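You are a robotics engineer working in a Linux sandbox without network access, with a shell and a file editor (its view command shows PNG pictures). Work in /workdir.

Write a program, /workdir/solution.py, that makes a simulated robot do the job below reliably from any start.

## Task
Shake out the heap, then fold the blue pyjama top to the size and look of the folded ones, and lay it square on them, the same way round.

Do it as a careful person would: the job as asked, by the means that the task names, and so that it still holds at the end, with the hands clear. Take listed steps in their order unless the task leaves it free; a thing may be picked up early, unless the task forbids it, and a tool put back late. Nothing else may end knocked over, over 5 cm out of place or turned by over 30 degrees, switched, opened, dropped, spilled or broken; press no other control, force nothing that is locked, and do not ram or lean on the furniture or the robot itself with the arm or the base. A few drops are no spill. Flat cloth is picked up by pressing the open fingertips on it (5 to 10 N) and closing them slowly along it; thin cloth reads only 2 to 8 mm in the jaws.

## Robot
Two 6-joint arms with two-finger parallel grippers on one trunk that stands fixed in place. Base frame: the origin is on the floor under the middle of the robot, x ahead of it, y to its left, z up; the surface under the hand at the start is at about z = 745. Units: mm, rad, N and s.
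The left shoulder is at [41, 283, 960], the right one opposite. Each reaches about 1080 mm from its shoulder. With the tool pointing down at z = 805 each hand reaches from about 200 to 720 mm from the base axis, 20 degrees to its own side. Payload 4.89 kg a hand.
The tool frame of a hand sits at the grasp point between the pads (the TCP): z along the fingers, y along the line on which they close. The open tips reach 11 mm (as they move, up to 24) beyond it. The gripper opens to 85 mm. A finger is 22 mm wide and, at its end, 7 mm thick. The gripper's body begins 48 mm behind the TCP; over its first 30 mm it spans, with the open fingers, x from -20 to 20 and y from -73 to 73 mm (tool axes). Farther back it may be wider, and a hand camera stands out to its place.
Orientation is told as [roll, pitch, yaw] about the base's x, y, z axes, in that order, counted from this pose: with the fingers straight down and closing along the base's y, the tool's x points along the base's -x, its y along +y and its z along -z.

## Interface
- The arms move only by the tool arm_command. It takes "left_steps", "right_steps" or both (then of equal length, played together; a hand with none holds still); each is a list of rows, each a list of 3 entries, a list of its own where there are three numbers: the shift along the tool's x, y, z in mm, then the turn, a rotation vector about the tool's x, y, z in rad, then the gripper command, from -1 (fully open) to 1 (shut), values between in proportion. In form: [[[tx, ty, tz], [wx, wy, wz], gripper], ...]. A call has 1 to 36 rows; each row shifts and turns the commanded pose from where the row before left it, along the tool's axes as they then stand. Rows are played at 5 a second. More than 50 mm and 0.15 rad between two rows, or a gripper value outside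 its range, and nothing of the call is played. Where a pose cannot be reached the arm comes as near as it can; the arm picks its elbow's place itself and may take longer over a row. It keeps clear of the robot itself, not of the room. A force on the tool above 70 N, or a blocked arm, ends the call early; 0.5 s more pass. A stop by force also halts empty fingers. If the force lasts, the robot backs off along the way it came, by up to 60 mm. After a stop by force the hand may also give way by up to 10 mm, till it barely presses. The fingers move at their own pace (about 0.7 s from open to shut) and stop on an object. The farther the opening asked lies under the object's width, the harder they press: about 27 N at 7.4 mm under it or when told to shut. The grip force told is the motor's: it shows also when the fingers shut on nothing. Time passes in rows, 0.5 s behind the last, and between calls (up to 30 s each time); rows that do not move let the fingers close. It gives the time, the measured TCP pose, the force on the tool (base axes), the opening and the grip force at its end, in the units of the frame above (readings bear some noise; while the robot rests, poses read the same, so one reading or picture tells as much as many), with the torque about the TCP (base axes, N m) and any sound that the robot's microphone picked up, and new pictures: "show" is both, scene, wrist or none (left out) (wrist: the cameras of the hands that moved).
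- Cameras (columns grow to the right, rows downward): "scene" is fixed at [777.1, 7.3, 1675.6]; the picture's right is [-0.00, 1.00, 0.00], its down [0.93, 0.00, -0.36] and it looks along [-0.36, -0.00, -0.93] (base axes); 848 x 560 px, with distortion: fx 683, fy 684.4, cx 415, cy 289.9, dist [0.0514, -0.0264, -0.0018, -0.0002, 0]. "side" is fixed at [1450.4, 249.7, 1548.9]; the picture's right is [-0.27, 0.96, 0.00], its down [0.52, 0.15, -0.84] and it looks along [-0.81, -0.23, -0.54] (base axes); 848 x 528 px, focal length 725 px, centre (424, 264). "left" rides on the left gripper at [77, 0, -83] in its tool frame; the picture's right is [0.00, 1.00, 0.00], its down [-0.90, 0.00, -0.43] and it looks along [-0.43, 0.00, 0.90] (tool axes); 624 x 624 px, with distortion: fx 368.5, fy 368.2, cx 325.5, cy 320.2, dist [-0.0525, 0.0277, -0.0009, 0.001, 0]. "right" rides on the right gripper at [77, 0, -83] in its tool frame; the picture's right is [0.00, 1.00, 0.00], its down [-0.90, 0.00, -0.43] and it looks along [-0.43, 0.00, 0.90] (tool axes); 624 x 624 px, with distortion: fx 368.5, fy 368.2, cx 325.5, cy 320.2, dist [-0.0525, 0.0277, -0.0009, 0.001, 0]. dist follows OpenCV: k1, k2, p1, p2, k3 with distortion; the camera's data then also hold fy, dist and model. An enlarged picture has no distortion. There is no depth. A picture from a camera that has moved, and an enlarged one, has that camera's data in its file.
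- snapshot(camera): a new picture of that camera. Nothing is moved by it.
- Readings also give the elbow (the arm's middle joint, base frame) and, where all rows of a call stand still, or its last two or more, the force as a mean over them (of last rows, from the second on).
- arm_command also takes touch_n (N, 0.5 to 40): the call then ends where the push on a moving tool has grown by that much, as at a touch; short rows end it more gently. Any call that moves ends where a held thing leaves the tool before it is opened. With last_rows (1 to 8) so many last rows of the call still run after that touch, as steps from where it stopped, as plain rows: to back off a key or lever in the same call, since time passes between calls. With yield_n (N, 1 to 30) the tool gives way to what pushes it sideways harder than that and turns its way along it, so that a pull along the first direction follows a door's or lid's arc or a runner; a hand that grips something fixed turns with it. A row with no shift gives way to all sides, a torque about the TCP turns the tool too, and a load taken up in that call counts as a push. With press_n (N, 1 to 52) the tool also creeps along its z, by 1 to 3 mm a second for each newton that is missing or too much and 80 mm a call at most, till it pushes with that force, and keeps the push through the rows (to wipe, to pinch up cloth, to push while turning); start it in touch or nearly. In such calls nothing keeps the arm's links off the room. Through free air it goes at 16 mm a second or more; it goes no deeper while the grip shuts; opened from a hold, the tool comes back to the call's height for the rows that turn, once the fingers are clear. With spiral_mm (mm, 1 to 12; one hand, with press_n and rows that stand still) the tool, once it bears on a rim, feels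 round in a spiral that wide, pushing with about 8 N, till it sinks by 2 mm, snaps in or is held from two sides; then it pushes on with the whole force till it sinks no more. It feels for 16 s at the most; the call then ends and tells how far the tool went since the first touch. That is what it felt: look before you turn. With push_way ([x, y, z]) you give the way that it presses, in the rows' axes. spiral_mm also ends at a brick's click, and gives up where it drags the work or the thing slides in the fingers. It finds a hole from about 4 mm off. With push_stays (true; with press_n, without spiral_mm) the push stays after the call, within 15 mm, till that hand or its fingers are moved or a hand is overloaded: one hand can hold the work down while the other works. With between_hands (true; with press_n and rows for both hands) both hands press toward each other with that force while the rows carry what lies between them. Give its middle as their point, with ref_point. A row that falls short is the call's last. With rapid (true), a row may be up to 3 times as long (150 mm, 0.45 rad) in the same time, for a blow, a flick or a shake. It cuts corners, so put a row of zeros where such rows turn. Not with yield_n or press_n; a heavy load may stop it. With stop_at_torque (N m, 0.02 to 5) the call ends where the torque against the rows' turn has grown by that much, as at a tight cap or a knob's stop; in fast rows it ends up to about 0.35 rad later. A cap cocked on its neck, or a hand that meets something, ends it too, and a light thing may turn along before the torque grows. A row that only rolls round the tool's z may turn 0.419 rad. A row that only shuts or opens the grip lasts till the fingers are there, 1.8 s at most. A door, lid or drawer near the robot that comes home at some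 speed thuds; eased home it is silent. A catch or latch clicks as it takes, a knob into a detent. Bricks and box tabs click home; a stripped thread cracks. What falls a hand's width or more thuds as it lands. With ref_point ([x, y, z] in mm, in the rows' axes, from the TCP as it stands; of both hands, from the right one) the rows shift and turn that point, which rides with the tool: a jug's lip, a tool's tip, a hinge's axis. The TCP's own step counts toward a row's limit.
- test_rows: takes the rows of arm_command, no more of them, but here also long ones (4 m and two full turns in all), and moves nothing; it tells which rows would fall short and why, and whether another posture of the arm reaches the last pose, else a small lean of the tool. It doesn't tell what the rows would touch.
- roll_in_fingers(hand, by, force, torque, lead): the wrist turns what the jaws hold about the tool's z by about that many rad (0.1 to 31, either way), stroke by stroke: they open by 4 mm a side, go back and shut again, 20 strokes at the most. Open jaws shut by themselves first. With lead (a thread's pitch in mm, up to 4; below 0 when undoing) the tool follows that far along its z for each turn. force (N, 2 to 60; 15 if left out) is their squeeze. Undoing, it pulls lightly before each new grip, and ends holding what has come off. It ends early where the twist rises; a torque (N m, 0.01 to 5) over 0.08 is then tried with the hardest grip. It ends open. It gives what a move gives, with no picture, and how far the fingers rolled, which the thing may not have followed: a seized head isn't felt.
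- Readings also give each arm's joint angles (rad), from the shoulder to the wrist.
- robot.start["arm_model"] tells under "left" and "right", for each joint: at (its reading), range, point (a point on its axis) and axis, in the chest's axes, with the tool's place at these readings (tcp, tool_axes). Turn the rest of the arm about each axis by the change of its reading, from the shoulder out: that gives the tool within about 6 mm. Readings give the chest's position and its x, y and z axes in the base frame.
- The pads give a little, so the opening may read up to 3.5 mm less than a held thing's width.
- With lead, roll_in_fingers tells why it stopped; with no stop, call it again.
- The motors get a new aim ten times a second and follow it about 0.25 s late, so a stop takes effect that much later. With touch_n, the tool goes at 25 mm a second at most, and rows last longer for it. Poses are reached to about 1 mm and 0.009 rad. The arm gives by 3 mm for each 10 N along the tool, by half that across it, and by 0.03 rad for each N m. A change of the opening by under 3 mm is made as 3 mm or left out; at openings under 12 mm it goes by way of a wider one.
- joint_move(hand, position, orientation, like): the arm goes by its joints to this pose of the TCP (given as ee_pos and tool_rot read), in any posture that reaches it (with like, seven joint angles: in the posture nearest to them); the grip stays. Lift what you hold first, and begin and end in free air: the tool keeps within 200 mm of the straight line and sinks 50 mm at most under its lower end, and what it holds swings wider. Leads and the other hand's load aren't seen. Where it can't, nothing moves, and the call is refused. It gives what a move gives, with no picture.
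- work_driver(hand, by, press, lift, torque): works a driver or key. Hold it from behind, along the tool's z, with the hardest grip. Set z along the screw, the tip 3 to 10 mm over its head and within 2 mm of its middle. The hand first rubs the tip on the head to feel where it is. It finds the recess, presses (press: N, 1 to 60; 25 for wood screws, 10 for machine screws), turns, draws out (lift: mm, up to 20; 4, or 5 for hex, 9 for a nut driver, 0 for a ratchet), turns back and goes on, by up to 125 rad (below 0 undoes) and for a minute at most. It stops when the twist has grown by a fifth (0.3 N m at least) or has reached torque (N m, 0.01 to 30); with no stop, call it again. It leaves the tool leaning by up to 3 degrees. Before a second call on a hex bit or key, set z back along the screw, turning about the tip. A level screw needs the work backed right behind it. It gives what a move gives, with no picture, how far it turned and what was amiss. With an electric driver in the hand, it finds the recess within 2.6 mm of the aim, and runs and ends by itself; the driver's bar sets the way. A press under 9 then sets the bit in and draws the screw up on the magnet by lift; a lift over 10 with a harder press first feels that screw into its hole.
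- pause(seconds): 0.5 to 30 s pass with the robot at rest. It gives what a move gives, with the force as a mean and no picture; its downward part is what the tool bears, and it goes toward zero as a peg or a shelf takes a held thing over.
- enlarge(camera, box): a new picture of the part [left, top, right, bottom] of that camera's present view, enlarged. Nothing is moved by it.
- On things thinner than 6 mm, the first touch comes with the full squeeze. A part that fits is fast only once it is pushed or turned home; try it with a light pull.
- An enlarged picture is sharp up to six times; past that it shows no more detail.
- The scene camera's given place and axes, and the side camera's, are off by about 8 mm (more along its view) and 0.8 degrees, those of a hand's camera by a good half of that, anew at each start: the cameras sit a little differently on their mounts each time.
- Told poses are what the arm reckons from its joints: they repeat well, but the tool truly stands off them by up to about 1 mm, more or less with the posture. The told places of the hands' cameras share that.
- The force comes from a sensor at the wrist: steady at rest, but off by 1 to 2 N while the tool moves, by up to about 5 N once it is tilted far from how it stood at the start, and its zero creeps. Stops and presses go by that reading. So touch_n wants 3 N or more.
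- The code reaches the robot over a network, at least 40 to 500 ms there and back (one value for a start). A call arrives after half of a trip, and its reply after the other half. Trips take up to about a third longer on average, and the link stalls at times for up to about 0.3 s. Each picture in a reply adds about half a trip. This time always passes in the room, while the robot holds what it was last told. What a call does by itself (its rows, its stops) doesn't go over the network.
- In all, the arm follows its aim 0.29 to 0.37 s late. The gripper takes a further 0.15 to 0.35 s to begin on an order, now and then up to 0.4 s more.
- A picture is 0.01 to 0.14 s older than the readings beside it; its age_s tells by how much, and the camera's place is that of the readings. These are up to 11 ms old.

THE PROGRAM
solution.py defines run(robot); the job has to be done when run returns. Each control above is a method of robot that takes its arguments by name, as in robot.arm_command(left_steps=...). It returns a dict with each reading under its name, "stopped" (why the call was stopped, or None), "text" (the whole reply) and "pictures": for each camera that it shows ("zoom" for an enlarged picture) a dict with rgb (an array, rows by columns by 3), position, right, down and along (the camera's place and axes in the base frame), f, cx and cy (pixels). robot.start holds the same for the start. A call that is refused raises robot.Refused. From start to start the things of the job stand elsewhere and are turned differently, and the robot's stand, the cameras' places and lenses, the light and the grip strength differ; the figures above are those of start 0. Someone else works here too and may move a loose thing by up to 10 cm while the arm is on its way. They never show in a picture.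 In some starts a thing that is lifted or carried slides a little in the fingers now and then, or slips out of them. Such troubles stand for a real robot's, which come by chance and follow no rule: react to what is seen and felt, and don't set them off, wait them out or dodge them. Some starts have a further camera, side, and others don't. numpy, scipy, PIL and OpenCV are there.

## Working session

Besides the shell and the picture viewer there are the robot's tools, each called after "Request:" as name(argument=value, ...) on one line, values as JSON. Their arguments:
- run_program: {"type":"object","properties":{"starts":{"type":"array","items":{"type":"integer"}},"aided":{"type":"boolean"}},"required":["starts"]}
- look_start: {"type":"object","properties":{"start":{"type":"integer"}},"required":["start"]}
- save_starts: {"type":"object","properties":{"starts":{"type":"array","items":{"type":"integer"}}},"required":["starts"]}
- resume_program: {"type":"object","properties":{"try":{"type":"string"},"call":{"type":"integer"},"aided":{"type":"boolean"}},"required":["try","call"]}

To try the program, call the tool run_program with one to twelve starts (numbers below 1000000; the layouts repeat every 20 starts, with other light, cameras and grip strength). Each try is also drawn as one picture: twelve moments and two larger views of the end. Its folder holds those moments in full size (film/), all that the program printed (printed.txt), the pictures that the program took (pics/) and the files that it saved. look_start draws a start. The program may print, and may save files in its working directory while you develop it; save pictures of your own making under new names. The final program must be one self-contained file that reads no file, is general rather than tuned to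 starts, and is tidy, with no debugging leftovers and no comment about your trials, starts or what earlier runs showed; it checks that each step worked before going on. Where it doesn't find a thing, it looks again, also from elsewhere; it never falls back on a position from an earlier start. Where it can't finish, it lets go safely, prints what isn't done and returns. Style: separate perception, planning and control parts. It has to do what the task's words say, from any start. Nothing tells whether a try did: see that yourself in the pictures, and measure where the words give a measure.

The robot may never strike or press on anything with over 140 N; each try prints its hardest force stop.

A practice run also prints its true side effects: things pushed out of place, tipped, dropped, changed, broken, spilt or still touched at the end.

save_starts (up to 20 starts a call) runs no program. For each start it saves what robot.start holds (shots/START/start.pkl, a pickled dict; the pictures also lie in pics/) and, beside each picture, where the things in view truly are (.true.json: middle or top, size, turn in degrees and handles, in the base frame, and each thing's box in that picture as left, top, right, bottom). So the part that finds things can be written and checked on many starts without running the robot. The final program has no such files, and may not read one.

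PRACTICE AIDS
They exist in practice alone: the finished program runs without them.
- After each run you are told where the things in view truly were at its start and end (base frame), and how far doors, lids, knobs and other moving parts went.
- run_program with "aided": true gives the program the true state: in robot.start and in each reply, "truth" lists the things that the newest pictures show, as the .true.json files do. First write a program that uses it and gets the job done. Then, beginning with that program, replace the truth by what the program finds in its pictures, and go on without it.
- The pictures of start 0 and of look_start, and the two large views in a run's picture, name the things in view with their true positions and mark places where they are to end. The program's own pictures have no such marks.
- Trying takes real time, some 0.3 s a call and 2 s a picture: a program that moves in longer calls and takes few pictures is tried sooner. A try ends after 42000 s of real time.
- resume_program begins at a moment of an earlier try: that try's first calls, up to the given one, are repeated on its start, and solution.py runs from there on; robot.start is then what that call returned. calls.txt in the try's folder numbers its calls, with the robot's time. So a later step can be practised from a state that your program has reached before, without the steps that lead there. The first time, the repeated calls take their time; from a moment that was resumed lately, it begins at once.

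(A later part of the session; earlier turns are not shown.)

```bash
cd /workdir; cat src/24_garment.py src/30_motion.py
```

```text
# ---------------------------------------------------------------------------
# Perception: the garment
# ---------------------------------------------------------------------------

# The top as it lies flat, front up: down from the collar's points, and across toward the wearer's left.
FLAT_AREA = 152000.0
TOP_EDGE = np.array([(13, 0), (12, 25), (7, 40), (1, 49), (10, 58), (17, 75), (29, 100), (44, 130)], float)
ARMHOLE = np.array([(52, 128), (62, 124), (72, 122), (82, 120), (92, 119), (102, 119), (112, 121)], float)
PRINT = np.array([(135, -28), (134, 18.5), (105, 38.5), (167, 38.5)])      # the moon and its three stars
SHOULDER_SPAN = 230.0
CONTOUR_STEP = 2.0


@dataclass
class Frame:
    """Where the garment lies: a point on its middle line, and the azimuth from the collar downward."""
    origin: np.ndarray
    axis: float

    def local(self, xy):
        return Box(self.origin, self.axis, 0, 0).local(xy)

    def point(self, along, across):
        return (self.origin + np.multiply.outer(along, heading(self.axis))
                + np.multiply.outer(across, heading(self.axis + 90)))


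def mean_frame(frames):
    return Frame(np.mean([frame.origin for frame in frames], axis=0),
                 float(azimuth(sum(heading(frame.axis) for frame in frames))))


@dataclass
class Corner:
    """A part of the outline that sticks out."""
    index: int
    point: np.ndarray           # well inside its tip
    outward: float
    sharpness: float


@dataclass
class Shoulders:
    frame: Frame                # its origin lies midway between the two shoulders' edges
    face_up: bool
    misfit: float


def contour_of(view, mask):
    """Evenly spaced points round a mask, anticlockwise."""
    contours = cv2.findContours(mask.astype(np.uint8), cv2.RETR_EXTERNAL, cv2.CHAIN_APPROX_NONE)[0]
    points = view.corner + view.step * max(contours, key=len)[:, 0, ::-1]
    if cv2.contourArea(points.astype(np.float32), oriented=True) < 0:
        points = points[::-1]
    points = ndimage.gaussian_filter1d(points, 1.5, axis=0, mode="wrap")
    run = np.r_[0, np.cumsum(length(np.diff(points, axis=0)))]
    return np.stack([np.interp(np.arange(0, run[-1], CONTOUR_STEP), run, values) for values in points.T], -1)


def stitched_edge(views, contour):
    """Where a line of stitches runs a finger's width inside the outline, as at a hem or a cuff."""
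    normals = heading(azimuth(ndimage.gaussian_filter1d(contour, 6, axis=0, order=1, mode="wrap")) + 90)[:, None]
    points = contour[:, None] + np.arange(10.0, 20.0)[:, None] * normals
    strength = np.max([view.line_strength(points, normals) for view in views], axis=0)
    return ndimage.uniform_filter1d(strength, 13, axis=0, mode="wrap").max(1) > 0.6


def find_corners(view, mask, contour, radius=44.0):
    cells = view.grid[::3, ::3][mask[::3, ::3]]
    fill = cv2.filter2D(mask.astype(np.float32), -1, disc(radius) / disc(radius).sum(), borderType=cv2.BORDER_CONSTANT)
    fill = view.sample(fill, contour)
    corners = []
    for index in np.flatnonzero((fill == ndimage.minimum_filter1d(fill, 35, mode="wrap")) & (fill < 0.43)):
        tip = contour[index]
        near = cells[length(cells - tip) < 1.6 * radius]
        outward = azimuth(tip - near.mean(0))
        cap = near[((near - tip) @ heading(outward) > -30) & (length(near - tip) < radius)]
        corners.append(Corner(int(index), cap.mean(0), float(outward), 0.5 - float(fill[index])))
    return corners


def find_print(view, mask):
    """The frame at the collar that the moon and stars give, or None if they don't lie smooth and whole."""
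    marks = print_marks(view, mask)
    axis = print_axis(marks)
    if axis is None:
        return None
    points = np.array([point for point, _ in marks])
    frame = Frame(points[0] - Frame(np.zeros(2), axis).point(*PRINT[0]), axis)
    gaps = length(frame.point(*PRINT.T)[:, None] - points)
    shown = gaps.min(1) < 16
    if shown.sum() < 3:
        return None
    seen, drawn = (p[:, 0] + 1j * p[:, 1] for p in (points[gaps.argmin(1)[shown]], PRINT[shown]))
    turn = np.angle(((seen - seen.mean()) * (drawn - drawn.mean()).conj()).sum())
    origin = seen.mean() - drawn.mean() * np.exp(1j * turn)
    return Frame(np.array([origin.real, origin.imag]), float(np.degrees(turn)))


def shoulder_lines(contour):
    """Stretches of the outline that have the shape of two shoulders and a collar: (misfit, frame)."""
    ahead = contour[(np.arange(len(contour))[:, None] + np.arange(170)) % len(contour)]
    far = length(ahead - contour[:, None]) >= SHOULDER_SPAN
    found = []
    for stretch, end in zip(ahead[::2], far.argmax(1)[::2]):
        if end:
            frame = Frame((stretch[0] + stretch[end]) / 2, float(azimuth(stretch[end] - stretch[0])) + 90)
            along, across = frame.local(stretch[:end]).T
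            drawn = np.interp(np.abs(across), *TOP_EDGE.T[::-1]) - np.interp(SHOULDER_SPAN / 2, *TOP_EDGE.T[::-1])
            found.append((float(np.sqrt(np.mean((along - drawn) ** 2))), frame))
    return sorted((pair for pair in found if pair[0] < 9), key=lambda pair: pair[0])


def find_shoulders(view, mask):
    """The shoulders, if they lie flat with the collar between them and an armhole seam on each side."""
    depth = np.interp(SHOULDER_SPAN / 2, *TOP_EDGE.T[::-1])
    shifts = np.arange(-14.0, 15.0)[:, None]
    best = None
    for misfit, frame in shoulder_lines(contour_of(view, mask))[:40]:
        sideways, downward = heading(frame.axis + 90), heading(frame.axis)
        seams = [view.line_strength(frame.point(ARMHOLE[:, 0] - depth, side * (ARMHOLE[:, 1] + shifts)), sideways)
                 for side in (1, -1)]
        seams = [ndimage.maximum_filter1d(seam, 5, axis=0).mean(1).max() for seam in seams]
        collar = view.line_strength(frame.point(np.arange(20.0, 42.0)[:, None] - depth, np.arange(-24, 25, 6.0)), downward)
        collar = ndimage.maximum_filter1d(collar, 5, axis=0).mean(1).max()
        chest = view.sample(mask, frame.point(np.arange(20, 141, 20.0)[:, None], np.arange(-110, 111, 20.0))).mean()
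        misfit += 5 * (2 - sum(seams)) + 4 * (1 - collar) + 40 * (1 - chest)
        if misfit < 11 and (best is None or misfit < best[0]):
            best = misfit, frame
    if best is None:
        return None
    misfit, frame = best
    chest = frame.point(np.arange(50, 161, 2.0)[:, None], np.arange(-70, 51, 2.0))
    return Shoulders(frame, view.sample(mask & ~view.blue, chest).mean() > 0.04, misfit)


class Garment:
    """The loose top as both hand cameras see it beside the pile."""

    def __init__(self, pictures, centre, pile):
        self.views = [TopView(picture, centre, 340, CLOTH_Z) for picture in pictures]
        self.unknown = [~view.seen | view.hidden_by(pile, 9) for view in self.views]
        self.masks = [(pieces(opened(view.cloth() & ~unknown, 3), 1) or [np.zeros_like(unknown)])[0]
                      for view, unknown in zip(self.views, self.unknown)]
        either = self.masks[0] | self.masks[1]
        parts = pieces(either & (self.masks[0] | self.unknown[0]) & (self.masks[1] | self.unknown[1]), 2500)
        if not parts:
            raise Setback("the top isn't where it was expected")
        self.mask = parts[0]
        view = self.views[0]
        self.centre, self.openness = view.middle(self.mask), view.area(self.mask) / FLAT_AREA
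        self.contour = contour_of(view, self.mask)
        self.stitched = stitched_edge(self.views, self.contour)
        self.corners = find_corners(view, self.mask, self.contour)

    def shoulders(self):
        found = [find_shoulders(view, mask) for view, mask in zip(self.views, self.masks) if mask.any()]
        found = sorted((one for one in found if one), key=lambda one: one.misfit)
        if not found:
            return None
        agreeing = [one.frame for one in found if length(one.frame.origin - found[0].frame.origin) < 25]
        return replace(found[0], frame=mean_frame(agreeing))

    def edge_between(self, first, second):
        """Of the shorter way round between two corners: how straight it is, and its stitched length."""
        count = len(self.contour)
        start, steps = min(((a.index, (b.index - a.index) % count) for a, b in ((first, second), (second, first))),
                           key=lambda way: way[1])
        stretch = (start + np.arange(steps + 1)) % count
        chord = length(self.contour[first.index] - self.contour[second.index])
        return chord / (CONTOUR_STEP * steps), CONTOUR_STEP * self.stitched[stretch].sum()

# ---------------------------------------------------------------------------
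# Planning: arm motions
# ---------------------------------------------------------------------------

ARM_BASE = {"left": np.array([60.0, 420.0, 960.0]), "right": np.array([60.0, -420.0, 960.0])}
UPPER_ARM, FOREARM, WRIST_OFFSET, WRIST_LINK, TOOL_LENGTH = 425.0, 392.0, 134.0, 100.0, 242.0
FINGERS_DOWN = np.diag([-1.0, 1.0, -1.0])
TIP = 22.0                  # from the TCP to where the fingertips hold cloth
ROW_SHIFT, ROW_TURN = 48.0, 0.145
LINK_RADII = np.array([50.0, 55.0, 38.0, 40.0, 40.0, 42.0, 22.0, 32.0, 16.0])
ARM_GAP = 25.0              # kept between the two arms
LEANS = np.array([(x, y) for x in range(-72, 73, 6) for y in range(-72, 73, 6)
                  if np.hypot(x, y) <= 72], float)


@dataclass
class Aim:
    """Where a hand's fingertips are to be; the tool may lean as the reach needs it."""
    point: np.ndarray
    yaw: float
    lean: np.ndarray = field(default_factory=lambda: np.zeros(2))   # where the tips point, by how much
    level_tips: bool = False                                        # lean only about the closing line
    rigid: bool = False                                             # lean exactly as given


def tool_rotation(yaw, lean):
    lean = np.radians(np.asarray(lean, float))
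    tilt = np.stack([lean[..., 1], -lean[..., 0], np.zeros(lean.shape[:-1])], -1)
    upright = Rotation.from_euler("z", yaw, degrees=True).as_matrix() @ FINGERS_DOWN
    return Rotation.from_rotvec(tilt).as_matrix() @ upright


def aim_of(tcp, rotation):
    """The aim that gives this tool pose."""
    z = rotation[:, 2]
    lean = z[:2] / max(length(z[:2]), 1e-9) * np.degrees(np.arccos(np.clip(-z[2], -1, 1)))
    spin = tool_rotation(0.0, lean).T @ rotation
    return Aim(tcp + TIP * z, -float(azimuth(spin[:, 0])), lean, rigid=True)


def pose_of(aim):
    rotation = tool_rotation(aim.yaw, aim.lean)
    return aim.point - TIP * rotation[:, 2], rotation


class Posture:
    """The links of one arm as capsules, for any number of tool poses."""

    def __init__(self, hand, tcp, rotation):
        x, y, z = (rotation[..., i] for i in range(3))
        base, wrist = ARM_BASE[hand], tcp - TOOL_LENGTH * z
        spread = np.maximum(length((wrist - base)[..., :2]), WRIST_OFFSET + 1)
        swing = azimuth(wrist - base) + SIDE[hand] * np.degrees(np.arcsin(WRIST_OFFSET / spread))
        out, inward = at_height(heading(swing), 0.0), at_height(heading(swing - 90 * SIDE[hand]), 0.0)
        link = SIDE[hand] * np.cross(inward, z)
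        link /= length(link)[..., None]
        knuckle = wrist - WRIST_LINK * link
        ahead, above = ((knuckle - base) * out).sum(-1), knuckle[..., 2] - base[2]
        self.stretch = np.hypot(ahead, above)
        cosine = (UPPER_ARM ** 2 + self.stretch ** 2 - FOREARM ** 2) / (2 * UPPER_ARM * self.stretch)
        rise = (np.arctan2(above, ahead) + np.arccos(np.clip(cosine, -1, 1)))[..., None]
        elbow = base + UPPER_ARM * (np.cos(rise) * out + np.sin(rise) * UP)
        self.roll = np.degrees(np.arctan2((np.cross(link, -x) * z).sum(-1), (link * -x).sum(-1)))
        self.ahead = ahead
        camera = tcp + 85 * x - 100 * z
        links = [(base + 138 * inward, elbow + 138 * inward), (elbow + 27 * inward, elbow + 147 * inward),
                 (elbow + 7 * inward, knuckle - 127 * inward), (knuckle - 147 * inward, knuckle - 7 * inward),
                 (knuckle - 10 * link, knuckle + 110 * link), (wrist - 20 * z, wrist + 140 * z),
                 (tcp - 72 * z - 45 * y, tcp - 72 * z + 45 * y), (camera, camera - z),
                 (tcp - 50 * z, tcp + 8 * z)]
        self.starts = np.stack([a for a, _ in links], -2)
        self.ends = np.stack([b for _, b in links], -2)

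    def workable(self, pile, slack=0.0):
        """Within the joints' range, and clear of the table and the pile."""
        points = np.concatenate([self.starts[..., 2:-1, :], self.ends[..., 2:-1, :]], -2)
        radii = np.tile(LINK_RADII[2:-1], 2)
        ground = TABLE_Z if pile is None else np.where(pile.distance(points) < radii, pile.top, TABLE_Z)
        clear = (points[..., 2] - radii - ground).min(-1) > 12 - slack
        return (clear & (self.stretch < 803 + slack) & (self.ahead > 140 - slack)
                & (np.abs(self.roll) < 163 + slack))


def arm_gap(left, right, left_index=Ellipsis, right_index=Ellipsis):
    """The least distance between the links of the two arms."""
    p, q = left.starts[left_index][..., :, None, :], right.starts[right_index][..., None, :, :]
    u, v = left.ends[left_index][..., :, None, :] - p, right.ends[right_index][..., None, :, :] - q
    w = p - q
    uu, vv, uv, uw, vw = ((a * b).sum(-1) for a, b in ((u, u), (v, v), (u, v), (u, w), (v, w)))
    s = np.clip((uv * vw - vv * uw) / np.maximum(uu * vv - uv ** 2, 1e-6), 0, 1)
    t = np.clip((uv * s + vw) / vv, 0, 1)
    s = np.clip((uv * t - uw) / uu, 0, 1)
    gaps = length(w + s[..., None] * u - t[..., None] * v) - LINK_RADII[:, None] - LINK_RADII
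    return gaps.min((-1, -2))


def choose_leans(aims, before, pile):
    """Fix both tools' leans: as near as can be to those wished for and those before."""
    options = {}
    for hand, aim in aims.items():
        if aim.rigid:
            leans = aim.lean[None]
        elif aim.level_tips:
            leans = np.arange(-40, 41, 4.0)[:, None] * heading(aim.yaw)
        else:
            leans = aim.lean + LEANS
            leans = leans[length(leans) <= 75]
        rotation = tool_rotation(aim.yaw, leans)
        posture = Posture(hand, aim.point - TIP * rotation[..., 2], rotation)
        cost = length(leans - aim.lean) ** 2
        if before is not None:
            cost = cost + 0.25 * length(leans - before[hand].lean) ** 2
        usable = np.flatnonzero(posture.workable(pile) | aim.rigid)
        if not len(usable):
            return None
        options[hand] = leans, posture, cost, usable[np.argsort(cost[usable])]
    (_, left, left_cost, lefts), (_, right, right_cost, rights) = options["left"], options["right"]
    i, j = lefts[0], rights[0]
    if arm_gap(left, right, i, j) < ARM_GAP + 12 and len(lefts) * len(rights) > 1:
        few = [index[:120:max(1, min(len(index), 120) // 24)] for index in (lefts, rights)]
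        i, j = (grid.ravel() for grid in np.meshgrid(*few))
        clear = arm_gap(left, right, i, j) >= ARM_GAP + 12
        if not clear.any():
            return None
        best = np.argmin(np.where(clear, left_cost[i] + right_cost[j], np.inf))
        i, j = i[best], j[best]
    return {hand: replace(aims[hand], lean=options[hand][0][k], rigid=True) for hand, k in zip(HANDS, (i, j))}


def blend(first, second, share):
    return {hand: Aim(first[hand].point + share * (second[hand].point - first[hand].point),
                      first[hand].yaw + share * (second[hand].yaw - first[hand].yaw),
                      first[hand].lean + share * (second[hand].lean - first[hand].lean)) for hand in HANDS}


def connect(first, second, pile, depth=3):
    """The stations that lead from one pair of fixed aims to the next without a clash."""
    stations = [blend(first, second, share) for share in np.linspace(0, 1, 9)[1:-1]]
    postures = {hand: Posture(hand, *map(np.array, zip(*(pose_of(s[hand]) for s in stations)))) for hand in HANDS}
    moving = [hand for hand in HANDS if first[hand] is not second[hand]]
    if any(np.abs(np.diff(postures[hand].roll)).max() > 180 for hand in moving):
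        return None
    if (all(postures[hand].workable(pile, slack=9).all() for hand in moving)
            and arm_gap(*postures.values()).min() >= ARM_GAP):
        return [second]
    if depth == 0:
        return None
    halfway = blend(first, second, 0.5)
    middle = choose_leans({hand: halfway[hand] if hand in moving else first[hand] for hand in HANDS}, None, pile)
    if middle is None:
        return None
    middle.update({hand: first[hand] for hand in HANDS if hand not in moving})
    head = connect(first, middle, pile, depth - 1)
    tail = head and connect(middle, second, pile, depth - 1)
    return tail and head + tail


def plan_route(start, waypoints, pile):
    """Stations from the start through the waypoints, or None. A hand without an aim stays."""
    route = [start]
    for waypoint in waypoints:
        here = route[-1]
        there = choose_leans({**here, **waypoint}, here, pile)
        if there is None:
            return None
        for hand in HANDS:
            if hand in waypoint:
                roll = [Posture(hand, *pose_of(aim[hand])).roll for aim in (here, there)]
                turn = roll[0] - roll[1]
                there[hand].yaw = here[hand].yaw + turn + wrap(there[hand].yaw - here[hand].yaw - turn)
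            else:
                there[hand] = here[hand]
        leg = connect(here, there, pile)
        if leg is None:
            return None
        route += leg
    return route


def sample_route(route, shift=ROW_SHIFT):
    """Tool poses along the route, one pair for each row."""
    fine = [route[0]] + [blend(a, b, share) for a, b in zip(route, route[1:]) for share in np.linspace(0, 1, 7)[1:]]
    effort = np.zeros(len(fine) - 1)
    for hand in HANDS:
        tcp, rotation = map(np.array, zip(*(pose_of(station[hand]) for station in fine)))
        turn = Rotation.from_matrix(rotation[:-1].transpose(0, 2, 1) @ rotation[1:]).magnitude()
        effort = np.maximum.reduce([effort, length(np.diff(tcp, axis=0)) / shift, turn / ROW_TURN])
    effort = np.r_[0, np.cumsum(effort + 1e-6)]
    poses = []
    for index in np.interp(np.linspace(0, effort[-1], int(effort[-1]) + 2)[1:], effort, np.arange(len(fine))):
        whole = min(int(index), len(fine) - 2)
        poses.append({hand: pose_of(aim) for hand, aim in blend(fine[whole], fine[whole + 1], index - whole).items()})
    return poses
```

```bash
cd /workdir; cat src/40_plan.py src/50_control.py src/55_cloth.py
```

```text
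# ---------------------------------------------------------------------------
# Planning: where to take the garment and where to lay it
# ---------------------------------------------------------------------------

GARMENT_LENGTH, BODY_WIDTH, SLEEVE_SPAN = 390.0, 308.0, 450.0
GARMENT_AREA = 125000.0
SHOULDER_DROP = 35.0        # how far below the collar's points a shoulder is held
FOLD_LOSS = 15.0            # cloth taken up by the rounding of a fold
CARRY_REACH = 1045.0


@dataclass
class Grasp:
    """A place to pinch, the best line to close along and how far that line may be turned."""
    point: np.ndarray
    closing: float
    play: float = 0.0
    height: float = TABLE_Z + 5


@dataclass
class Hold:
    """Cloth held by both hands, which move like the ends of a bar."""
    centre: np.ndarray
    bar: float                  # azimuth from the right hand to the left one
    span: float
    yaws: dict                  # of the tools, counted from the bar

    @classmethod
    def of(cls, aims):
        across = aims["left"].point - aims["right"].point
        bar = 90 + wrap(float(azimuth(across)) - 90)
        yaws = {hand: neutral_yaw(hand, aim.point) + wrap(aim.yaw - neutral_yaw(hand, aim.point)) - bar
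                for hand, aim in aims.items()}
        return cls((aims["left"].point + aims["right"].point)[:2] / 2, bar, float(length(across[:2])), yaws)

    def at(self, centre, z, bar=None, lean=(0.0, 0.0)):
        bar = self.bar if bar is None else bar
        aims = {}
        for hand in HANDS:
            point = at_height(centre + SIDE[hand] * self.span / 2 * heading(bar), z)
            neutral = neutral_yaw(hand, point)
            aims[hand] = Aim(point, np.clip(bar + self.yaws[hand], neutral - 148, neutral + 148), np.array(lean, float))
        return aims


def reach_of(hand, xy):
    return length(xy - ARM_BASE[hand][:2])


def neutral_yaw(hand, point):
    """The tool's yaw at a place when the last joint is in the middle of its range."""
    offset = point[:2] - ARM_BASE[hand][:2]
    return float(azimuth(offset) + SIDE[hand] * np.degrees(np.arcsin(WRIST_OFFSET / max(length(offset), 200))))


def pinch_strain(hand, xy, closing):
    """How far a pinch lies beyond what the hand does with ease."""
    askew = np.radians(azimuth(xy - ARM_BASE[hand][:2]) - closing)
    gain = np.sin(askew) ** 2
    strain = np.maximum(reach_of(hand, xy) - 880, 0) / (0.3 + gain)
    return strain + (strain / 10) ** 2


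def approach(grasps, yaws):
    """Waypoints that bring open fingertips to just above the cloth."""
    return [{hand: Aim(at_height(grasp.point, grasp.height + rise), yaws[hand], level_tips=True)
             for hand, grasp in grasps.items()} for rise in (75.0, 9.0)]


def grasp_yaws(grasps, pile):
    """Ways to turn the tools for these grasps, the easiest first."""
    choices = []
    for hand, grasp in grasps.items():
        found = []
        for offset in np.arange(-(grasp.play // 15), grasp.play // 15 + 1) * 15.0:
            for yaw in grasp.closing + offset + np.array([-90.0, 90.0]):
                leans = np.arange(-40, 41, 4.0)[:, None] * heading(yaw)
                rotation = tool_rotation(yaw, leans)
                posture = Posture(hand, at_height(grasp.point, grasp.height + 9) - TIP * rotation[..., 2], rotation)
                cost = np.where(posture.workable(pile), length(leans) + 0.06 * np.abs(posture.roll), np.inf).min()
                if grasps.keys() == set(HANDS):
                    across = grasps[OTHER[hand]].point - grasp.point
                    cost += np.clip(260 - length(across), 0, 140) / 8 * max(0.0, -np.cos(np.radians(yaw - azimuth(across))))
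                if np.isfinite(cost):
                    found.append((cost + 18 * (offset / max(grasp.play, 15)) ** 2, yaw))
        choices.append(sorted(found)[:6])
    if len(choices) == 1:
        return [{hand: yaw for hand in grasps} for _, yaw in choices[0]]
    pairs = sorted((a[0] + b[0], a[1], b[1]) for a in choices[0] for b in choices[1])
    return [dict(zip(grasps, pair[1:])) for pair in pairs]


def placements(bars):
    """A grid of places on the table, each with every one of the bar directions."""
    x, y, bar = (grid.ravel() for grid in np.meshgrid(np.arange(520, 1061, 20.0), np.arange(-420, 421, 20.0), bars))
    return np.stack([x, y], -1), bar


def crowding(origin, way, outline, table, pile):
    """How far an outline, set at each origin and turned to its way, runs into the pile or off the table."""
    points = origin[:, None] + outline[:, :1] * heading(way)[:, None] + outline[:, 1:] * heading(way + 90)[:, None]
    return np.maximum(25 - pile.distance(points).min(1), 0) + np.maximum(15 - table.margin(points).min(1), 0)


def rank_places(cost, origin, way, outline, table, pile):
    """Indices of the cheapest places, with a price on crowding the pile or the table's edge."""
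    keep = np.flatnonzero(np.isfinite(cost))
    for part, count in ((outline[::11], 1500), (outline, 1500)):
        total = cost[keep] + 6 * crowding(origin[keep], way[keep], part, table, pile)
        keep = keep[np.argsort(total)[:count]]
    return keep


def varied(ranking, origin, kind, count):
    """The first of a ranking, leaving out those that are much like an earlier one."""
    chosen = []
    for i in ranking:
        if all(kind[i] != kind[j] or length(origin[i] - origin[j]) > 55 for j in chosen):
            chosen.append(i)
            if len(chosen) == count:
                break
    return chosen


def rectangle(near, far, width):
    along, across = np.linspace(near, far, 9), np.linspace(-width / 2, width / 2, 13)
    return np.array([(a, b) for a in along for b in across[[0, -1]]] + [(a, b) for a in along[[0, -1]] for b in across])


def free_travel(hold, origin, bar, way):
    """How far the bar can go from the origin along the way before a hand runs out of reach."""
    travel = np.inf
    for hand in HANDS:
        offset = origin + SIDE[hand] * hold.span / 2 * heading(bar) - ARM_BASE[hand][:2]
        ahead = (offset * heading(way)).sum(-1)
        room = CARRY_REACH ** 2 - length(offset - 25 * heading(way)) ** 2
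        spare = np.sqrt(np.maximum(ahead ** 2 + CARRY_REACH ** 2 - length(offset) ** 2, 0)) - ahead
        travel = np.minimum(travel, np.where(room > 0, spare, -1000))
    return travel


def spreading_paths(hold, drop, next_span, change_hands, table, pile):
    """Paths that lay the hanging cloth out so that its low end can be pinched next, the best first."""
    origin, bar = placements(np.arange(-10, 191, 10.0))
    origin, bar, way = np.tile(origin, (2, 1)), np.tile(bar, 2), np.r_[bar - 90, bar + 90]
    travel = np.minimum(free_travel(hold, origin, bar, way), drop + 25)
    next_bar = 90 + wrap(bar + 180 * change_hands - 90)
    cost = 0.7 * (drop + 25 - travel) + 0.15 * np.abs(bar - hold.bar)
    cost += 2.0 * (np.maximum(np.abs(bar - 90) - 55, 0) + np.maximum(np.abs(next_bar - 90) - 55, 0))
    for hand in HANDS:
        cost += pinch_strain(hand, origin + 35 * heading(way) + SIDE[hand] * next_span / 2 * heading(next_bar), way)
    cost[(travel < 0.6 * drop) | (np.abs(next_bar - 90) > 100)] = np.inf
    outline = np.r_[rectangle(-10, 60, next_span + 40), rectangle(60, 160, max(SLEEVE_SPAN - 30, hold.span)),
                    rectangle(160, drop, hold.span + 40)]
    for i in varied(rank_places(cost, origin, way, outline, table, pile), origin, bar + 1000 * (way > bar), 24):
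        profile = [(-25, drop + 30), (55, drop - 30), (travel[i], max(drop + 25 - travel[i], 25)), (travel[i], 24)]
        yield [hold.at(origin[i] + ahead * heading(way[i]), TABLE_Z + rise, bar[i]) for ahead, rise in profile]


def doubling_path(hold, end, way, bar, surface, drop, top_length, end_rise, end_lean):
    """Lay hanging cloth down along the way, then bring the hands back over it to the end point."""
    landing = 2 * top_length - drop + FOLD_LOSS
    turn = drop - (top_length - landing) + 10
    profile = [(landing - 25, drop + 25, 0), (landing + 35, drop - 15, 0), (top_length + 15, turn, 0),
               (0.68 * top_length, 0.82 * top_length, 0.2), (0.34 * top_length, 0.52 * top_length, 0.6),
               (0.10 * top_length, 0.22 * top_length + 10, 1), (0, end_rise, 1)]
    return [hold.at(end + ahead * heading(way), surface + rise, bar, share * end_lean * heading(way))
            for ahead, rise, share in profile]


def bottom_fold_places(hold, top_length, table, pile):
    """Where the shoulders may end when the bottom is folded under: (point, way to the fold), the best first."""
    origin, way = placements(np.arange(20, 66, 5.0))
    cost = 0.8 * np.abs(way - 45) + 5 * np.maximum(top_length + 15 - free_travel(hold, origin, way + 90, way), 0)
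    strains = [sum(pinch_strain(hand, origin + along * heading(way) + side * 90 * heading(way + 90), way + 90)
                   for hand, along in (("right", 40), ("left", top_length - 20))) for side in (1, -1)]
    cost += 0.5 * np.minimum(*strains)
    outline = np.r_[rectangle(-SHOULDER_DROP, top_length, BODY_WIDTH), rectangle(0, 130, SLEEVE_SPAN)]
    return [(origin[i], way[i]) for i in varied(rank_places(cost, origin, way, outline, table, pile), origin, way, 24)]


# ---------------------------------------------------------------------------
# Control
# ---------------------------------------------------------------------------

FULL_OPENING = 85.0
PINCH_OPENING, PINCH_FORCE = 38.0, 7.0
HOLDING_WIDTH = 1.2         # the jaws read less than this when they are empty
FIRM_GRIP = 19.0


class Hands:
    """Moves the arms and keeps the newest readings."""

    def __init__(self, robot):
        self.robot = robot
        self.reading = robot.start
        self.pile = None
        self.opening = {hand: self.width(hand) if self.width(hand) > 12 else 0.0 for hand in HANDS}

    def width(self, hand):
        return self.reading[hand + "_grip_width"]

    def force(self, hand):
        return np.array(self.reading[hand + "_ft_force"], float)

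    def pose(self, hand):
        rotation = Rotation.from_euler("xyz", self.reading[hand + "_tool_rot"]).as_matrix() @ FINGERS_DOWN
        return np.array(self.reading[hand + "_ee_pos"], float), rotation

    def aims(self):
        return {hand: aim_of(*self.pose(hand)) for hand in HANDS}

    def holds(self, hand):
        return self.opening[hand] == 0 and self.width(hand) > HOLDING_WIDTH

    def plan(self, waypoints, start=None):
        return plan_route(start or self.aims(), waypoints, self.pile)

    def grip_command(self, hand):
        return float(np.clip(1 - 2 * self.opening[hand] / FULL_OPENING, -1, 1))

    def rows(self, hand, poses):
        tcp, rotation = self.pose(hand)
        rows = []
        for next_tcp, next_rotation in poses:
            rows.append([(rotation.T @ (next_tcp - tcp)).tolist(),
                         Rotation.from_matrix(rotation.T @ next_rotation).as_rotvec().tolist(),
                         self.grip_command(hand)])
            tcp, rotation = next_tcp, next_rotation
        return rows

    def command(self, rows, **options):
        self.reading = self.robot.arm_command(**{hand + "_steps": r for hand, r in rows.items()}, **options)
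        if self.reading["stopped"] and "touch_n" not in options:
            raise Setback("a move ended early: %s" % self.reading["stopped"])

    def stand(self, hands, count=1, **options):
        """Rows that only work the fingers or keep up a press."""
        self.command({hand: [[[0, 0, 0], [0, 0, 0], self.grip_command(hand)]] * count for hand in hands}, **options)

    def follow(self, route, hands=HANDS, shift=ROW_SHIFT, rest=0):
        poses = sample_route(route, shift)
        poses += poses[-1:] * rest
        for first in range(0, len(poses), 36):
            part = poses[first:first + 36]
            rows = {hand: self.rows(hand, [pair[hand] for pair in part]) for hand in hands}
            too_long = any(length(r[0][0]) > 50 or length(r[0][1]) > 0.15 for r in rows.values())
            self.command(rows, **({"rapid": True} if too_long else {}))
        for hand in hands:
            if length(self.pose(hand)[0] - poses[-1][hand][0]) > 15:
                raise Setback("the %s arm fell short of its goal" % hand)

    def move(self, waypoints, **options):
        route = self.plan(waypoints)
        if route is None:
            raise Setback("no clear way for the arms")
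        self.follow(route, [hand for hand in HANDS if any(hand in w for w in waypoints)], **options)

    def press(self, hands, count, force):
        way = np.mean([self.pose(hand)[1].T @ -UP for hand in hands], axis=0)
        self.stand(hands, count, press_n=force, push_way=(way / length(way)).tolist())

    def pinch(self, hands, force=PINCH_FORCE):
        """Press the open fingertips on the cloth below them and close them along it."""
        for _ in range(4):
            self.press(hands, 3, force)
            if all(self.force(hand)[2] > 0.55 * force for hand in hands):
                break
        for hand in hands:
            self.opening[hand] = 0.0
        self.press(hands, 2, force)
        for _ in range(2):
            slack = [hand for hand in hands if self.holds(hand) and self.reading[hand + "_finger_force"] < FIRM_GRIP]
            if not slack:
                break
            for opening in (13.0, 0.0):
                self.opening.update(dict.fromkeys(slack, opening))
                self.stand(slack, 1 if opening else 2)

    def shake(self, strokes=2, stroke=110.0):
        """Jerk both hands down and up again."""
        poses = {hand: [(self.pose(hand)[0] - drop * UP, self.pose(hand)[1]) for drop in (stroke, stroke, 0, 0) * strokes]
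                 for hand in HANDS}
        self.command({hand: self.rows(hand, poses[hand]) for hand in HANDS}, rapid=True)


def take(hands, grasps, onward=None):
    """Pinch at the grasps, in a posture from which the onward waypoints can be reached too."""
    for yaws in grasp_yaws(grasps, hands.pile)[:12]:
        route = hands.plan(approach(grasps, yaws))
        if route and (onward is None or hands.plan(onward(Hold.of(route[-1])), route[-1])):
            break
    else:
        raise Setback("the arms can't get at the cloth")
    hands.opening.update(dict.fromkeys(grasps, PINCH_OPENING))
    hands.follow(route, list(grasps))
    hands.pinch(list(grasps))
    if not all(hands.holds(hand) for hand in grasps):
        raise Setback("a pinch came up empty")


def first_route(hands, paths):
    for path in paths:
        route = hands.plan(path)
        if route and all(abs(a[hand].yaw - b[hand].yaw) < 170 for a, b in zip(route, route[1:]) for hand in HANDS):
            return route
    raise Setback("no room to lay the cloth")


def pull_taut(hands, limit):
    """Draw the hands apart until the cloth between them is straight; returns the hold."""
    aims = hands.aims()
    hold = Hold.of(aims)
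    z = aims["left"].point[2]
    route = hands.plan([replace(hold, span=limit).at(hold.centre, z)])
    if route and limit > hold.span + 5:
        poses = sample_route(route, 10.0)[:36]
        hands.command({hand: hands.rows(hand, [pair[hand] for pair in poses]) for hand in HANDS}, touch_n=3.0)
    if not all(hands.holds(hand) for hand in HANDS):
        raise Setback("the cloth slipped from the fingers")
    hold = Hold.of(hands.aims())
    return replace(hold, span=hold.span - 14)


def let_go(hands, which=HANDS, slide=None):
    """Open the fingers and draw them off the cloth, backward or by a slide along the table."""
    hands.opening.update(dict.fromkeys(which, 30.0))
    hands.stand(which)
    aims = hands.aims()
    away = {hand: -45 * hands.pose(hand)[1][:, 2] if slide is None else at_height(slide, 3.0) for hand in which}
    hands.move([{hand: replace(aims[hand], point=aims[hand].point + away[hand] + rise * UP, rigid=False)
                 for hand in which} for rise in (0.0, 45.0)], shift=30.0)


def viewpoints(target):
    """Aims from which both hand cameras look down on a place."""
    aims = {}
    for hand in HANDS:
        point = np.array([np.clip(target[0] - 70, 480, 760), 0.6 * target[1] + SIDE[hand] * 120, TABLE_Z + 450])
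        sight = at_height(target, TABLE_Z) - (point + [-77, 0, 105])
        lean = heading(azimuth(sight)) * np.degrees(np.arctan2(length(sight[:2]), -sight[2])) - [8.0, 0.0]
        aims[hand] = Aim(point, 0.0, lean)
    return aims
```

```bash
cd /workdir; cat dev/e6.py dev/aid.py dev/mk.sh dev/fake.py
```

```text
VAR={0:(100,1,0,0),7:(115,-1,0,0),8:(88,1,1,0),2:(100,-1,1,0),10:(115,1,0,1),16:(100,1,0,1)}
def spread(H,table,t,limit,next_span,change,drop=None,shake=False,name=''):
    hold=Hold.of(H.aims()); c=np.array(t['centre'][:2]); c=c+np.clip(np.array([830,0])-c,-120,120)
    first=np.clip(hold.bar,35,145)
    H.move([hold.at(hold.centre+(c-hold.centre)*.2,TABLE_Z+110),hold.at(c,TABLE_Z+(drop or 330)+30,first)])
    hold=pull_taut(H,limit); drop=drop or min(390,GARMENT_AREA/hold.span); log('span',hold.span,'drop',drop)
    snap(H,'hang%d'%limit,('left','side'))
    if shake:
        H.move([hold.at(hold.centre,TABLE_Z+drop+110)]); H.shake(1,100)
    route=first_route(H,spreading_paths(hold,drop,next_span,change,table,H.pile))
    log('route',[{h[0]:(s[h].point.round().tolist(),round(s[h].yaw),s[h].lean.round().tolist()) for h in HANDS} for s in route[1:]])
    H.follow(route,shift=42); let_go(H)
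    return Hold.of(route[-1]).centre*.45+Hold.of(route[-4]).centre*.55
def run(robot):
    try: job(robot)
    except Setback as e: print('SETBACK',e); log('SETBACK',e)
def job(robot):
    H=Hands(robot); k=startno(); xs,side,wipe,low=VAR[k%20]; table=Table()
    H.pile=pile=pile_of(robot.start['truth']); t=top(robot.start['truth'])
    oc=np.array(t['own_corners'])[:,:2]; c=np.array(t['centre'][:2]); idx=dict(zip(HANDS,(2,3) if oc[2][1]>oc[3][1] else (3,2))); change=idx['left']!=2
    g={}
    for h in HANDS:
        v=c-oc[idx[h]]; v/=length(v); g[h]=Grasp(oc[idx[h]]+v*16,azimuth(v),45,TABLE_Z+10)
    take(H,g); c=spread(H,table,t,440,280,False,shake=True); t=look(H,'a_sleeves',c)
    oc=np.array(t['own_corners'])[:,:2]; idx={h:3-i for h,i in idx.items()}
    e=oc[idx['left']]-oc[idx['right']]; e/=length(e); n=np.array([-e[1],e[0]]); n*=np.sign(n@(np.array(t['centre'][:2])-oc[0]))
    g={}
    for h in HANDS:
        v=(n-SIDE[h]*e)/2**.5; g[h]=Grasp(oc[idx[h]]+v*22,azimuth(v),45)
    take(H,g); c=spread(H,table,t,320,2*xs,change,drop=380); t=look(H,'b_hem',c)
    oc=np.array(t['own_corners'])[:,:2]; nk=np.array(t['neck'][:2]); a=nk-(oc[0]+oc[1])/2; log('L',length(a)); a/=length(a); lf=np.array([a[1],-a[0]])
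    g={}
    for h in HANDS:
        s=np.arange(10,-70,-1.); pts=nk+lf*SIDE[h]*xs+a*s[:,None]; b=blue_along(H,pts); edge=s[np.argmax(b)] if b.any() else -25
        log('shoulder edge',edge); edge=np.clip(edge,-45,-10)
        g[h]=Grasp(nk+lf*SIDE[h]*xs+a*(edge-13),azimuth(a)-SIDE[h]*15,30)
    Lp=222; drop=GARMENT_LENGTH-SHOULDER_DROP; tl=Lp-SHOULDER_DROP; cc=np.array(t['centre'][:2])
    def lift(hold): return [hold.at(hold.centre+(cc-hold.centre)*.2,TABLE_Z+110),hold.at(cc*.5+np.array([420,0]),TABLE_Z+drop+40,np.clip(hold.bar,60,140))]
    take(H,g,lift); hold=Hold.of(H.aims()); hold.span+=3; H.move(lift(hold))
    places=bottom_fold_places(hold,tl,table,pile); paths=[doubling_path(hold,p,w,w+90,TABLE_Z,drop,tl,12 if wipe else 20,15 if wipe else 40) for p,w in places]
    route=first_route(H,paths); fin=Hold.of(route[-1]); d=fin.bar-90; log('fold place',fin.centre,d)
    H.follow(route[:2],rest=1); snap(H,'c_hang'); H.follow(route[1:],shift=32); let_go(H,slide=-45*heading(d) if wipe else None)
    t=look(H,'d_half',fin.centre+heading(d)*80)
    s=np.arange(300,60,-1.); o=fin.centre; b=blue_along(H,o+heading(d+90)*side*88+heading(d)*s[:,None]); far=s[np.argmax(b)] if b.any() else tl
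    log('fold at',far,'wanted',tl,'neck',(np.array(t['neck'][:2])-o)@heading(d),'hem',(np.array(t['own_corners'])[:2,:2]-o)@heading(d)); far=np.clip(far,150,230)
    hem=2*far-drop+FOLD_LOSS; a0=np.clip(hem+24,15,far-135); a1=far-20
    def plan_drape(hold):
        way=pile.axis-side*90; mid=(a0+a1)/2-(far-SHOULDER_DROP)/2
        end=pile.point(mid,side*84); body=BODY_WIDTH/2+88-10
        p=doubling_path(hold,end,way,pile.axis,pile.top,body,172,14 if wipe else 22,15 if wipe else 40)
        if low: p[3:6]=[hold.at(end+x*heading(way),pile.top+z,pile.axis,l*heading(way)) for x,z,l in((115,125,10),(55,65,30),(15,30,40))]
        st=Hold.of(p[0]).centre
        return [hold.at(hold.centre-side*50*heading(d+90),TABLE_Z+130),hold.at(hold.centre-side*50*heading(d+90),pile.top+335),hold.at(st-70*heading(way),pile.top+335,pile.axis)]+p
    g={h:Grasp(o+heading(d+90)*side*88+heading(d)*x,d+90,0,TABLE_Z+12) for h,x in(('left',a1),('right',a0))}
    try: take(H,g,plan_drape)
    except Setback as e:
        if 'get at' not in str(e): raise
        side=-side; log('other side'); g={h:Grasp(o+heading(d+90)*side*88+heading(d)*x,d+90,0,TABLE_Z+12) for h,x in(('left',a1),('right',a0))}; take(H,g,plan_drape)
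    hold=Hold.of(H.aims()); hold.span+=2; p=plan_drape(hold)
    H.move(p[:3],rest=1); snap(H,'e_hang'); H.move(p[3:6],shift=32); snap(H,'f_turn'); H.move(p[6:],shift=30); snap(H,'g_down')
    let_go(H,slide=45*heading(pile.axis+side*90) if wipe else None)
    t=look(H,'h_end',pile.centre); print('end',pile.local(np.array(t['corners'])).round().tolist(),t['top_z'])
import os,pickle,time,json
T0=time.time()
def startno(): return int(os.getcwd().split('start')[-1].split('_')[0])
LOG=open('log.txt','a')
def log(*a): print(*a,file=LOG,flush=True)
def project(pic,P):
    P=np.asarray(P,float); d=P-np.asarray(pic['position'])
    z=d@np.asarray(pic['along']); zz=np.maximum(z,1e-3)
    x=d@np.asarray(pic['right'])/zz; y=d@np.asarray(pic['down'])/zz; r2=x*x+y*y
    if pic.get('dist') is not None:
        k1,k2,p1,p2,k3=pic['dist']; g=1+k1*r2+k2*r2**2+k3*r2**3
        x,y=x*g+2*p1*x*y+p2*(r2+2*x*x), y*g+p1*(r2+2*y*y)+2*p2*x*y
    return pic['cx']+pic['f']*x, pic['cy']+pic.get('fy',pic['f'])*y
class Table:
    def margin(s,p):
        u=(p[...,0]-p[...,1])/2**.5; v=(p[...,0]+p[...,1])/2**.5
        return np.minimum(np.minimum(u-250,v-225),985-v)
def top(truth): return [t for t in truth if t['name'].startswith('blue')][0]
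def pile_of(truth):
    x=max([t for t in truth if 'yaw' in t],key=lambda t:t['centre'][2]); return Box(np.array(x['centre'][:2]),x['yaw']-90,229,189,786.)
_cmd=Hands.command
def _command(s,rows,**o):
    try: _cmd(s,rows,**o)
    finally:
        l=s.reading; log('   t',l['time_s'],round(time.time()-T0),len(next(iter(rows.values()))),*[k for k in o if k!='push_way'],*[f"{h[0]}:{np.round(l[h+'_ee_pos']).astype(int).tolist()} F{l[h+'_ft_force']} w{l[h+'_grip_width']} f{l[h+'_finger_force']}" for h in rows],l['stopped'] or '')
Hands.command=_command
def snap(H,name,cams=('scene','side')):
    out={}
    for c in cams:
        if c in H.robot.start['pictures']:
            r=H.robot.snapshot(camera=c); out[c]=r['pictures'][c]
            try: t=top(r['truth']); out['truth']=t
            except Exception: pass
    t=out.get('truth'); log(name,t and (t['own_corners'],t['neck'])); pickle.dump(out,open(name+'.pkl','wb'))
def look(H,name,c):
    H.move([viewpoints(c)],rest=1); out={'zoom':{},'pictures':{}}
    for h in HANDS:
        r=H.robot.snapshot(camera=h); out['pictures'][h]=p=r['pictures'][h]; out['truth']=r['truth']; t=top(r['truth'])
        u,v=project(p,np.array(t['centre'])); u=float(np.clip(u,175,449)); v=float(np.clip(v,175,449))
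        out['zoom'][h]=H.robot.enlarge(camera=h,box=[int(u-175),int(v-175),int(u+175),int(v+175)])['pictures']['zoom']
    log(name,json.dumps(t)); pickle.dump(out,open(name+'.pkl','wb')); H.view=out
    return t
def blue_along(H,pts):
    p=H.view['zoom']['left']; u,v=project(p,at_height(pts,753.)); im=np.asarray(p['rgb']).astype(float)
    c=im[np.clip(v,0,623).astype(int),np.clip(u,0,623).astype(int)]
    return (c[:,2]-c[:,0])/c.sum(1)>.1
#!/bin/bash
cd /workdir; cat src/*.py dev/aid.py "$1" > solution.py
"kinematic stand-in for the robot with a rigid mock of the garment: catches program errors"
import sys,os,pickle,json,time,numpy as np
g={'__name__':'__main__'}
class Fake:
    class Refused(Exception): pass
    def __init__(s,k):
        s.start=pickle.load(open(f'/workdir/shots/{k%20}/start.pkl','rb')); import glob
        s.start['truth']=max((json.load(open(f))['things'] for f in glob.glob(f'/workdir/shots/{k%20}/pics/*.true.json')),key=len)
        s.st=dict(s.start); s.n=0; s.track=[]; s.lays=0; t=g['top'](s.start['truth']); s.swap=t['own_corners'][2][1]<t['own_corners'][3][1]
    def arm_command(s,left_steps=None,right_steps=None,rapid=False,**k):
        s.st=dict(s.st); s.n+=1; Rot=g['Rotation']; was=s.st['left_grip_width']
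        if left_steps and right_steps: assert len(left_steps)==len(right_steps)
        P={}
        for h,rows in(('left',left_steps),('right',right_steps)):
            if not rows: continue
            assert 1<=len(rows)<=36
            if 'touch_n' in k: rows=rows[:max(1,len(rows)-2)]
            p=np.array(s.st[h+'_ee_pos']); R=Rot.from_euler('xyz',s.st[h+'_tool_rot']).as_matrix()@g['FINGERS_DOWN']; P[h]=[]
            for t,w,gr in rows:
                f=3 if rapid else 1
                assert np.linalg.norm(t)<=50*f and np.linalg.norm(w)<=.15*f and -1<=gr<=1,(t,w,gr)
                p=p+R@t; R=R@Rot.from_rotvec(w).as_matrix(); P[h].append(p+22*R[:,2])
                if g['Posture'](h,p,R).stretch>814: print('   !! reach',h,p.round())
            if 'press_n' in k: p[2]=772
            s.st[h+'_ee_pos']=p.round(1).tolist(); s.st[h+'_tool_rot']=Rot.from_matrix(R@g['FINGERS_DOWN']).as_euler('xyz').tolist()
            s.st[h+'_grip_width']=max(3.,(1-gr)*42.5); s.st[h+'_finger_force']=30; s.st[h+'_ft_force']=[0,0,7. if 'press_n' in k else 0]
        if len(P)==2 and was<4: s.track+=list(zip(P['left'],P['right']))
        if was<4 and s.st['left_grip_width']>20 and len(s.track)>12:
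            s.lays+=1; L,R=s.track[-1]; c=(L+R)/2; e=(L-R)/np.linalg.norm(L-R); drop=310 if s.lays==1 else 380
            m=[(a+b)/2 for a,b in s.track if a[2]>745+drop-10][-1:] or [c+1]; m=m[0]; n=np.array([-e[1],e[0],0]); n*=np.sign(n@(m-c)); m=c+n*abs(n@(m-c)); sw=-1 if s.swap else 1
            if s.lays==1: t=dict(own_corners=[m-sw*e*155,m+sw*e*155,c+sw*e*200,c-sw*e*200],neck=c)
            elif s.lays==2: t=dict(own_corners=[c-sw*e*155,c+sw*e*155,m+sw*e*200,m-sw*e*200],neck=m)
            else: t=dict(own_corners=[c,c,c,c],neck=c)
            t={k:np.round(v).tolist() for k,v in t.items()}; t['centre']=((m+c)/2).tolist(); s.st['truth']=[dict(s.st['truth'][0],**t)]+s.st['truth'][1:]; s.track=[]
        s.st['time_s']=round(s.st['time_s']+.2*len(left_steps or right_steps)+.75,1); s.st['stopped']=None
        return s.st
    def snapshot(s,camera): return dict(s.st,pictures={camera:s.st['pictures']['left']})
    def enlarge(s,camera,box): return {'pictures':{'zoom':s.st['pictures'][camera]}}
if __name__=='__main__':
    for k in map(int,sys.argv[1:]):
        os.makedirs(f'/tmp/f_start{k}',exist_ok=True); os.chdir(f'/tmp/f_start{k}'); os.system('rm -f log.txt'); t=time.time()
        exec(open('/workdir/solution.py').read(),g); g['blue_along']=lambda H,p:np.zeros(len(p),bool)
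        if k not in g.get('VAR',{k:0}): g['VAR'][k]=g['VAR'][0]
        r=Fake(k); g['run'](r); os.system('rm -f *.pkl'); print('== end',k,r.st['time_s'],r.n,'cpu',round(time.time()-t,1))
```

```bash
cd /workdir; cat dev/t4.py dev/data.py dev/t3.py; ls runs; ls runs/009_start10; nproc; python3 dev/t4.py 'runs/009_*/a_sleeves.pkl' 'runs/009_*/b_hem.pkl'
```

```text
import sys,cv2,numpy as np,json,time
sys.path.insert(0,'dev'); from data import *
globals().update(load_src())
def pile_for(n):
    k=int(n.split('start')[1].split('/')[0])%20
    tr=json.load(open(f'/workdir/shots/{k}/pics/000_scene.true.json'))['things']; x=max([t for t in tr if 'yaw' in t],key=lambda t:t['centre'][2])
    return Box(np.array(x['centre'][:2]),x['yaw']-90,229,189,786.)
def draw(g,title,sh=None,size=470):
    v=g.views[1]; im=np.ascontiguousarray(v.redraw(np.asarray(v.picture['rgb']))[:,:,::-1]); px=lambda p:tuple(((np.asarray(p)[:2]-v.corner)/v.step)[::-1].astype(int).tolist())
    for p,s in zip(g.contour,g.stitched): cv2.circle(im,px(p),2 if s else 0,(0,255,0) if s else (255,255,255),-1)
    for c in g.corners: cv2.circle(im,px(c.point),5,(0,0,255),-1); cv2.line(im,px(c.point),px(c.point+30*heading(c.outward)),(0,0,255),2); cv2.putText(im,'%.2f'%c.sharpness,px(c.point+45*heading(c.outward)),0,.6,(0,0,255),2)
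    if sh:
        cv2.line(im,px(sh.frame.point(0,-115)),px(sh.frame.point(0,115)),(255,0,255),2); cv2.line(im,px(sh.frame.origin),px(sh.frame.point(200,0)),(255,0,255),2); title+=' up%d %.1f'%(sh.face_up,sh.misfit)
    cv2.putText(im,title,(3,22),0,.8,(0,0,0),4); cv2.putText(im,title,(3,22),0,.8,(0,255,255),2); return cv2.resize(im,(size,size),interpolation=cv2.INTER_AREA)
def sheet(ims,cols=4):
    while len(ims)%cols: ims.append(ims[0]*0)
    cv2.imwrite('/tmp/m.png',np.vstack([np.hstack(ims[i:i+cols]) for i in range(0,len(ims),cols)]))
if __name__=='__main__':
  ims=[]
  for pat in sys.argv[1:]:
    for n,d in looks(pat):
        t=blue(d['truth']); pics=d.get('zoom') or d['pictures']; t0=time.time()
        g=Garment([pics[h] for h in HANDS],np.array(t['centre'][:2]),pile_for(n)); t1=time.time(); sh=g.shoulders(); t2=time.time()
        per=[find_shoulders(v,m) for v,m in zip(g.views,g.masks)]
        print(n,round(g.openness,2),t['lies_open'],[p and round(p.misfit,1) for p in per],sh and sh.frame.local(np.array(t['neck'])).round(),round(t1-t0,2),round(t2-t1,2))
        ims.append(draw(g,n[4:],sh,376))
  sheet(ims,5)
import pickle,glob,os,numpy as np
def blue(truth): return [x for x in truth if x['name'].startswith('blue')][0]
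def looks(pattern):
    for f in sorted(glob.glob('/workdir/runs/'+pattern)):
        d=pickle.load(open(f,'rb'))
        yield f[14:-4],d
def load_src(*names):
    ns={}
    files=sorted(glob.glob('/workdir/src/*.py'))
    for f in files: exec(compile(open(f).read(),f,'exec'),ns)
    return ns
import sys,cv2,numpy as np,json,time
sys.path.insert(0,'dev'); from data import *
globals().update(load_src())
ims=[]
for k in range(12):
    ds=[pickle.load(open(f'runs/003_start{k}/s{i}.pkl','rb')) for i in (1,2)]
    pics=[d['pictures'][h] for d in ds for h in HANDS]
    t0=time.time(); box=find_table(pics); dt=time.time()-t0
    views=[TopView(p,ROOM_CENTRE,ROOM_RADIUS,TABLE_Z,2.5) for p in pics]
    votes=sum(np.where(table_top(v),1.,-1.)*v.seen for v in views)
    im=np.dstack([np.clip(128+40*votes,0,255).astype('u1')]*3).copy()
    c=np.array([box.point(a*box.length/2,b*box.width/2) for a,b in((1,1),(1,-1),(-1,-1),(-1,1))])
    cv2.polylines(im,[((c-views[0].corner)/2.5)[:,::-1].astype('i4')],True,(0,0,255),2); ims.append(cv2.resize(im,(420,420)))
    u=(c[:,0]-c[:,1])/2**.5; v=c.sum(1)/2**.5
    t0=time.time(); th=[(p['position'],t[2]) for p in pics for t in sight_blue_things(p) if t[2] is not None]
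    print(k,round(dt,2),box.axis,u.min().round(),u.max().round(),v.min().round(),v.max().round(),len(th),meeting_point(*map(np.array,zip(*th))).round() if th else None,round(time.time()-t0,2))
cv2.imwrite('/tmp/m.png',np.vstack([np.hstack(ims[i:i+4]) for i in range(0,12,4)]))
002_start0
003_start0
003_start1
003_start10
003_start11
003_start2
003_start3
003_start4
003_start5
003_start6
003_start7
003_start8
003_start9
004_start0
004_start1
004_start2
004_start3
004_start5
004_start7
005_start0
006_start1
007_start0
007_start2
007_start20
007_start22
007_start42
007_start62
008_start0
009_start0
009_start10
009_start16
009_start2
009_start7
009_start8
a_sleeves.pkl
b_hem.pkl
c_hang.pkl
calls.txt
d_half.pkl
e_hang.pkl
f_turn.pkl
film
film.png
g_down.pkl
h_end.pkl
hang320.pkl
hang440.pkl
log.txt
pics
printed.txt
solution.py
2Traceback (most recent call last):
  File "/workdir/dev/t4.py", line 27, in <module>
    sheet(ims,5)
    ~~~~~^^^^^^^
  File "/workdir/dev/t4.py", line 17, in sheet
    cv2.imwrite('/tmp/m.png',np.vstack([np.hstack(ims[i:i+cols]) for i in range(0,len(ims),cols)]))
                             ~~~~~~~~~^^^^^^^^^^^^^^^^^^^^^^^^^^^^^^^^^^^^^^^^^^^^^^^^^^^^^^^^^^^^
    return _nx.concatenate(arrs, 0, dtype=dtype, casting=casting)
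           ~~~~~~~~~~~~~~~^^^^^^^^^^^^^^^^^^^^^^^^^^^^^^^^^^^^^^^
ValueError: need at least one array to concatenate
```

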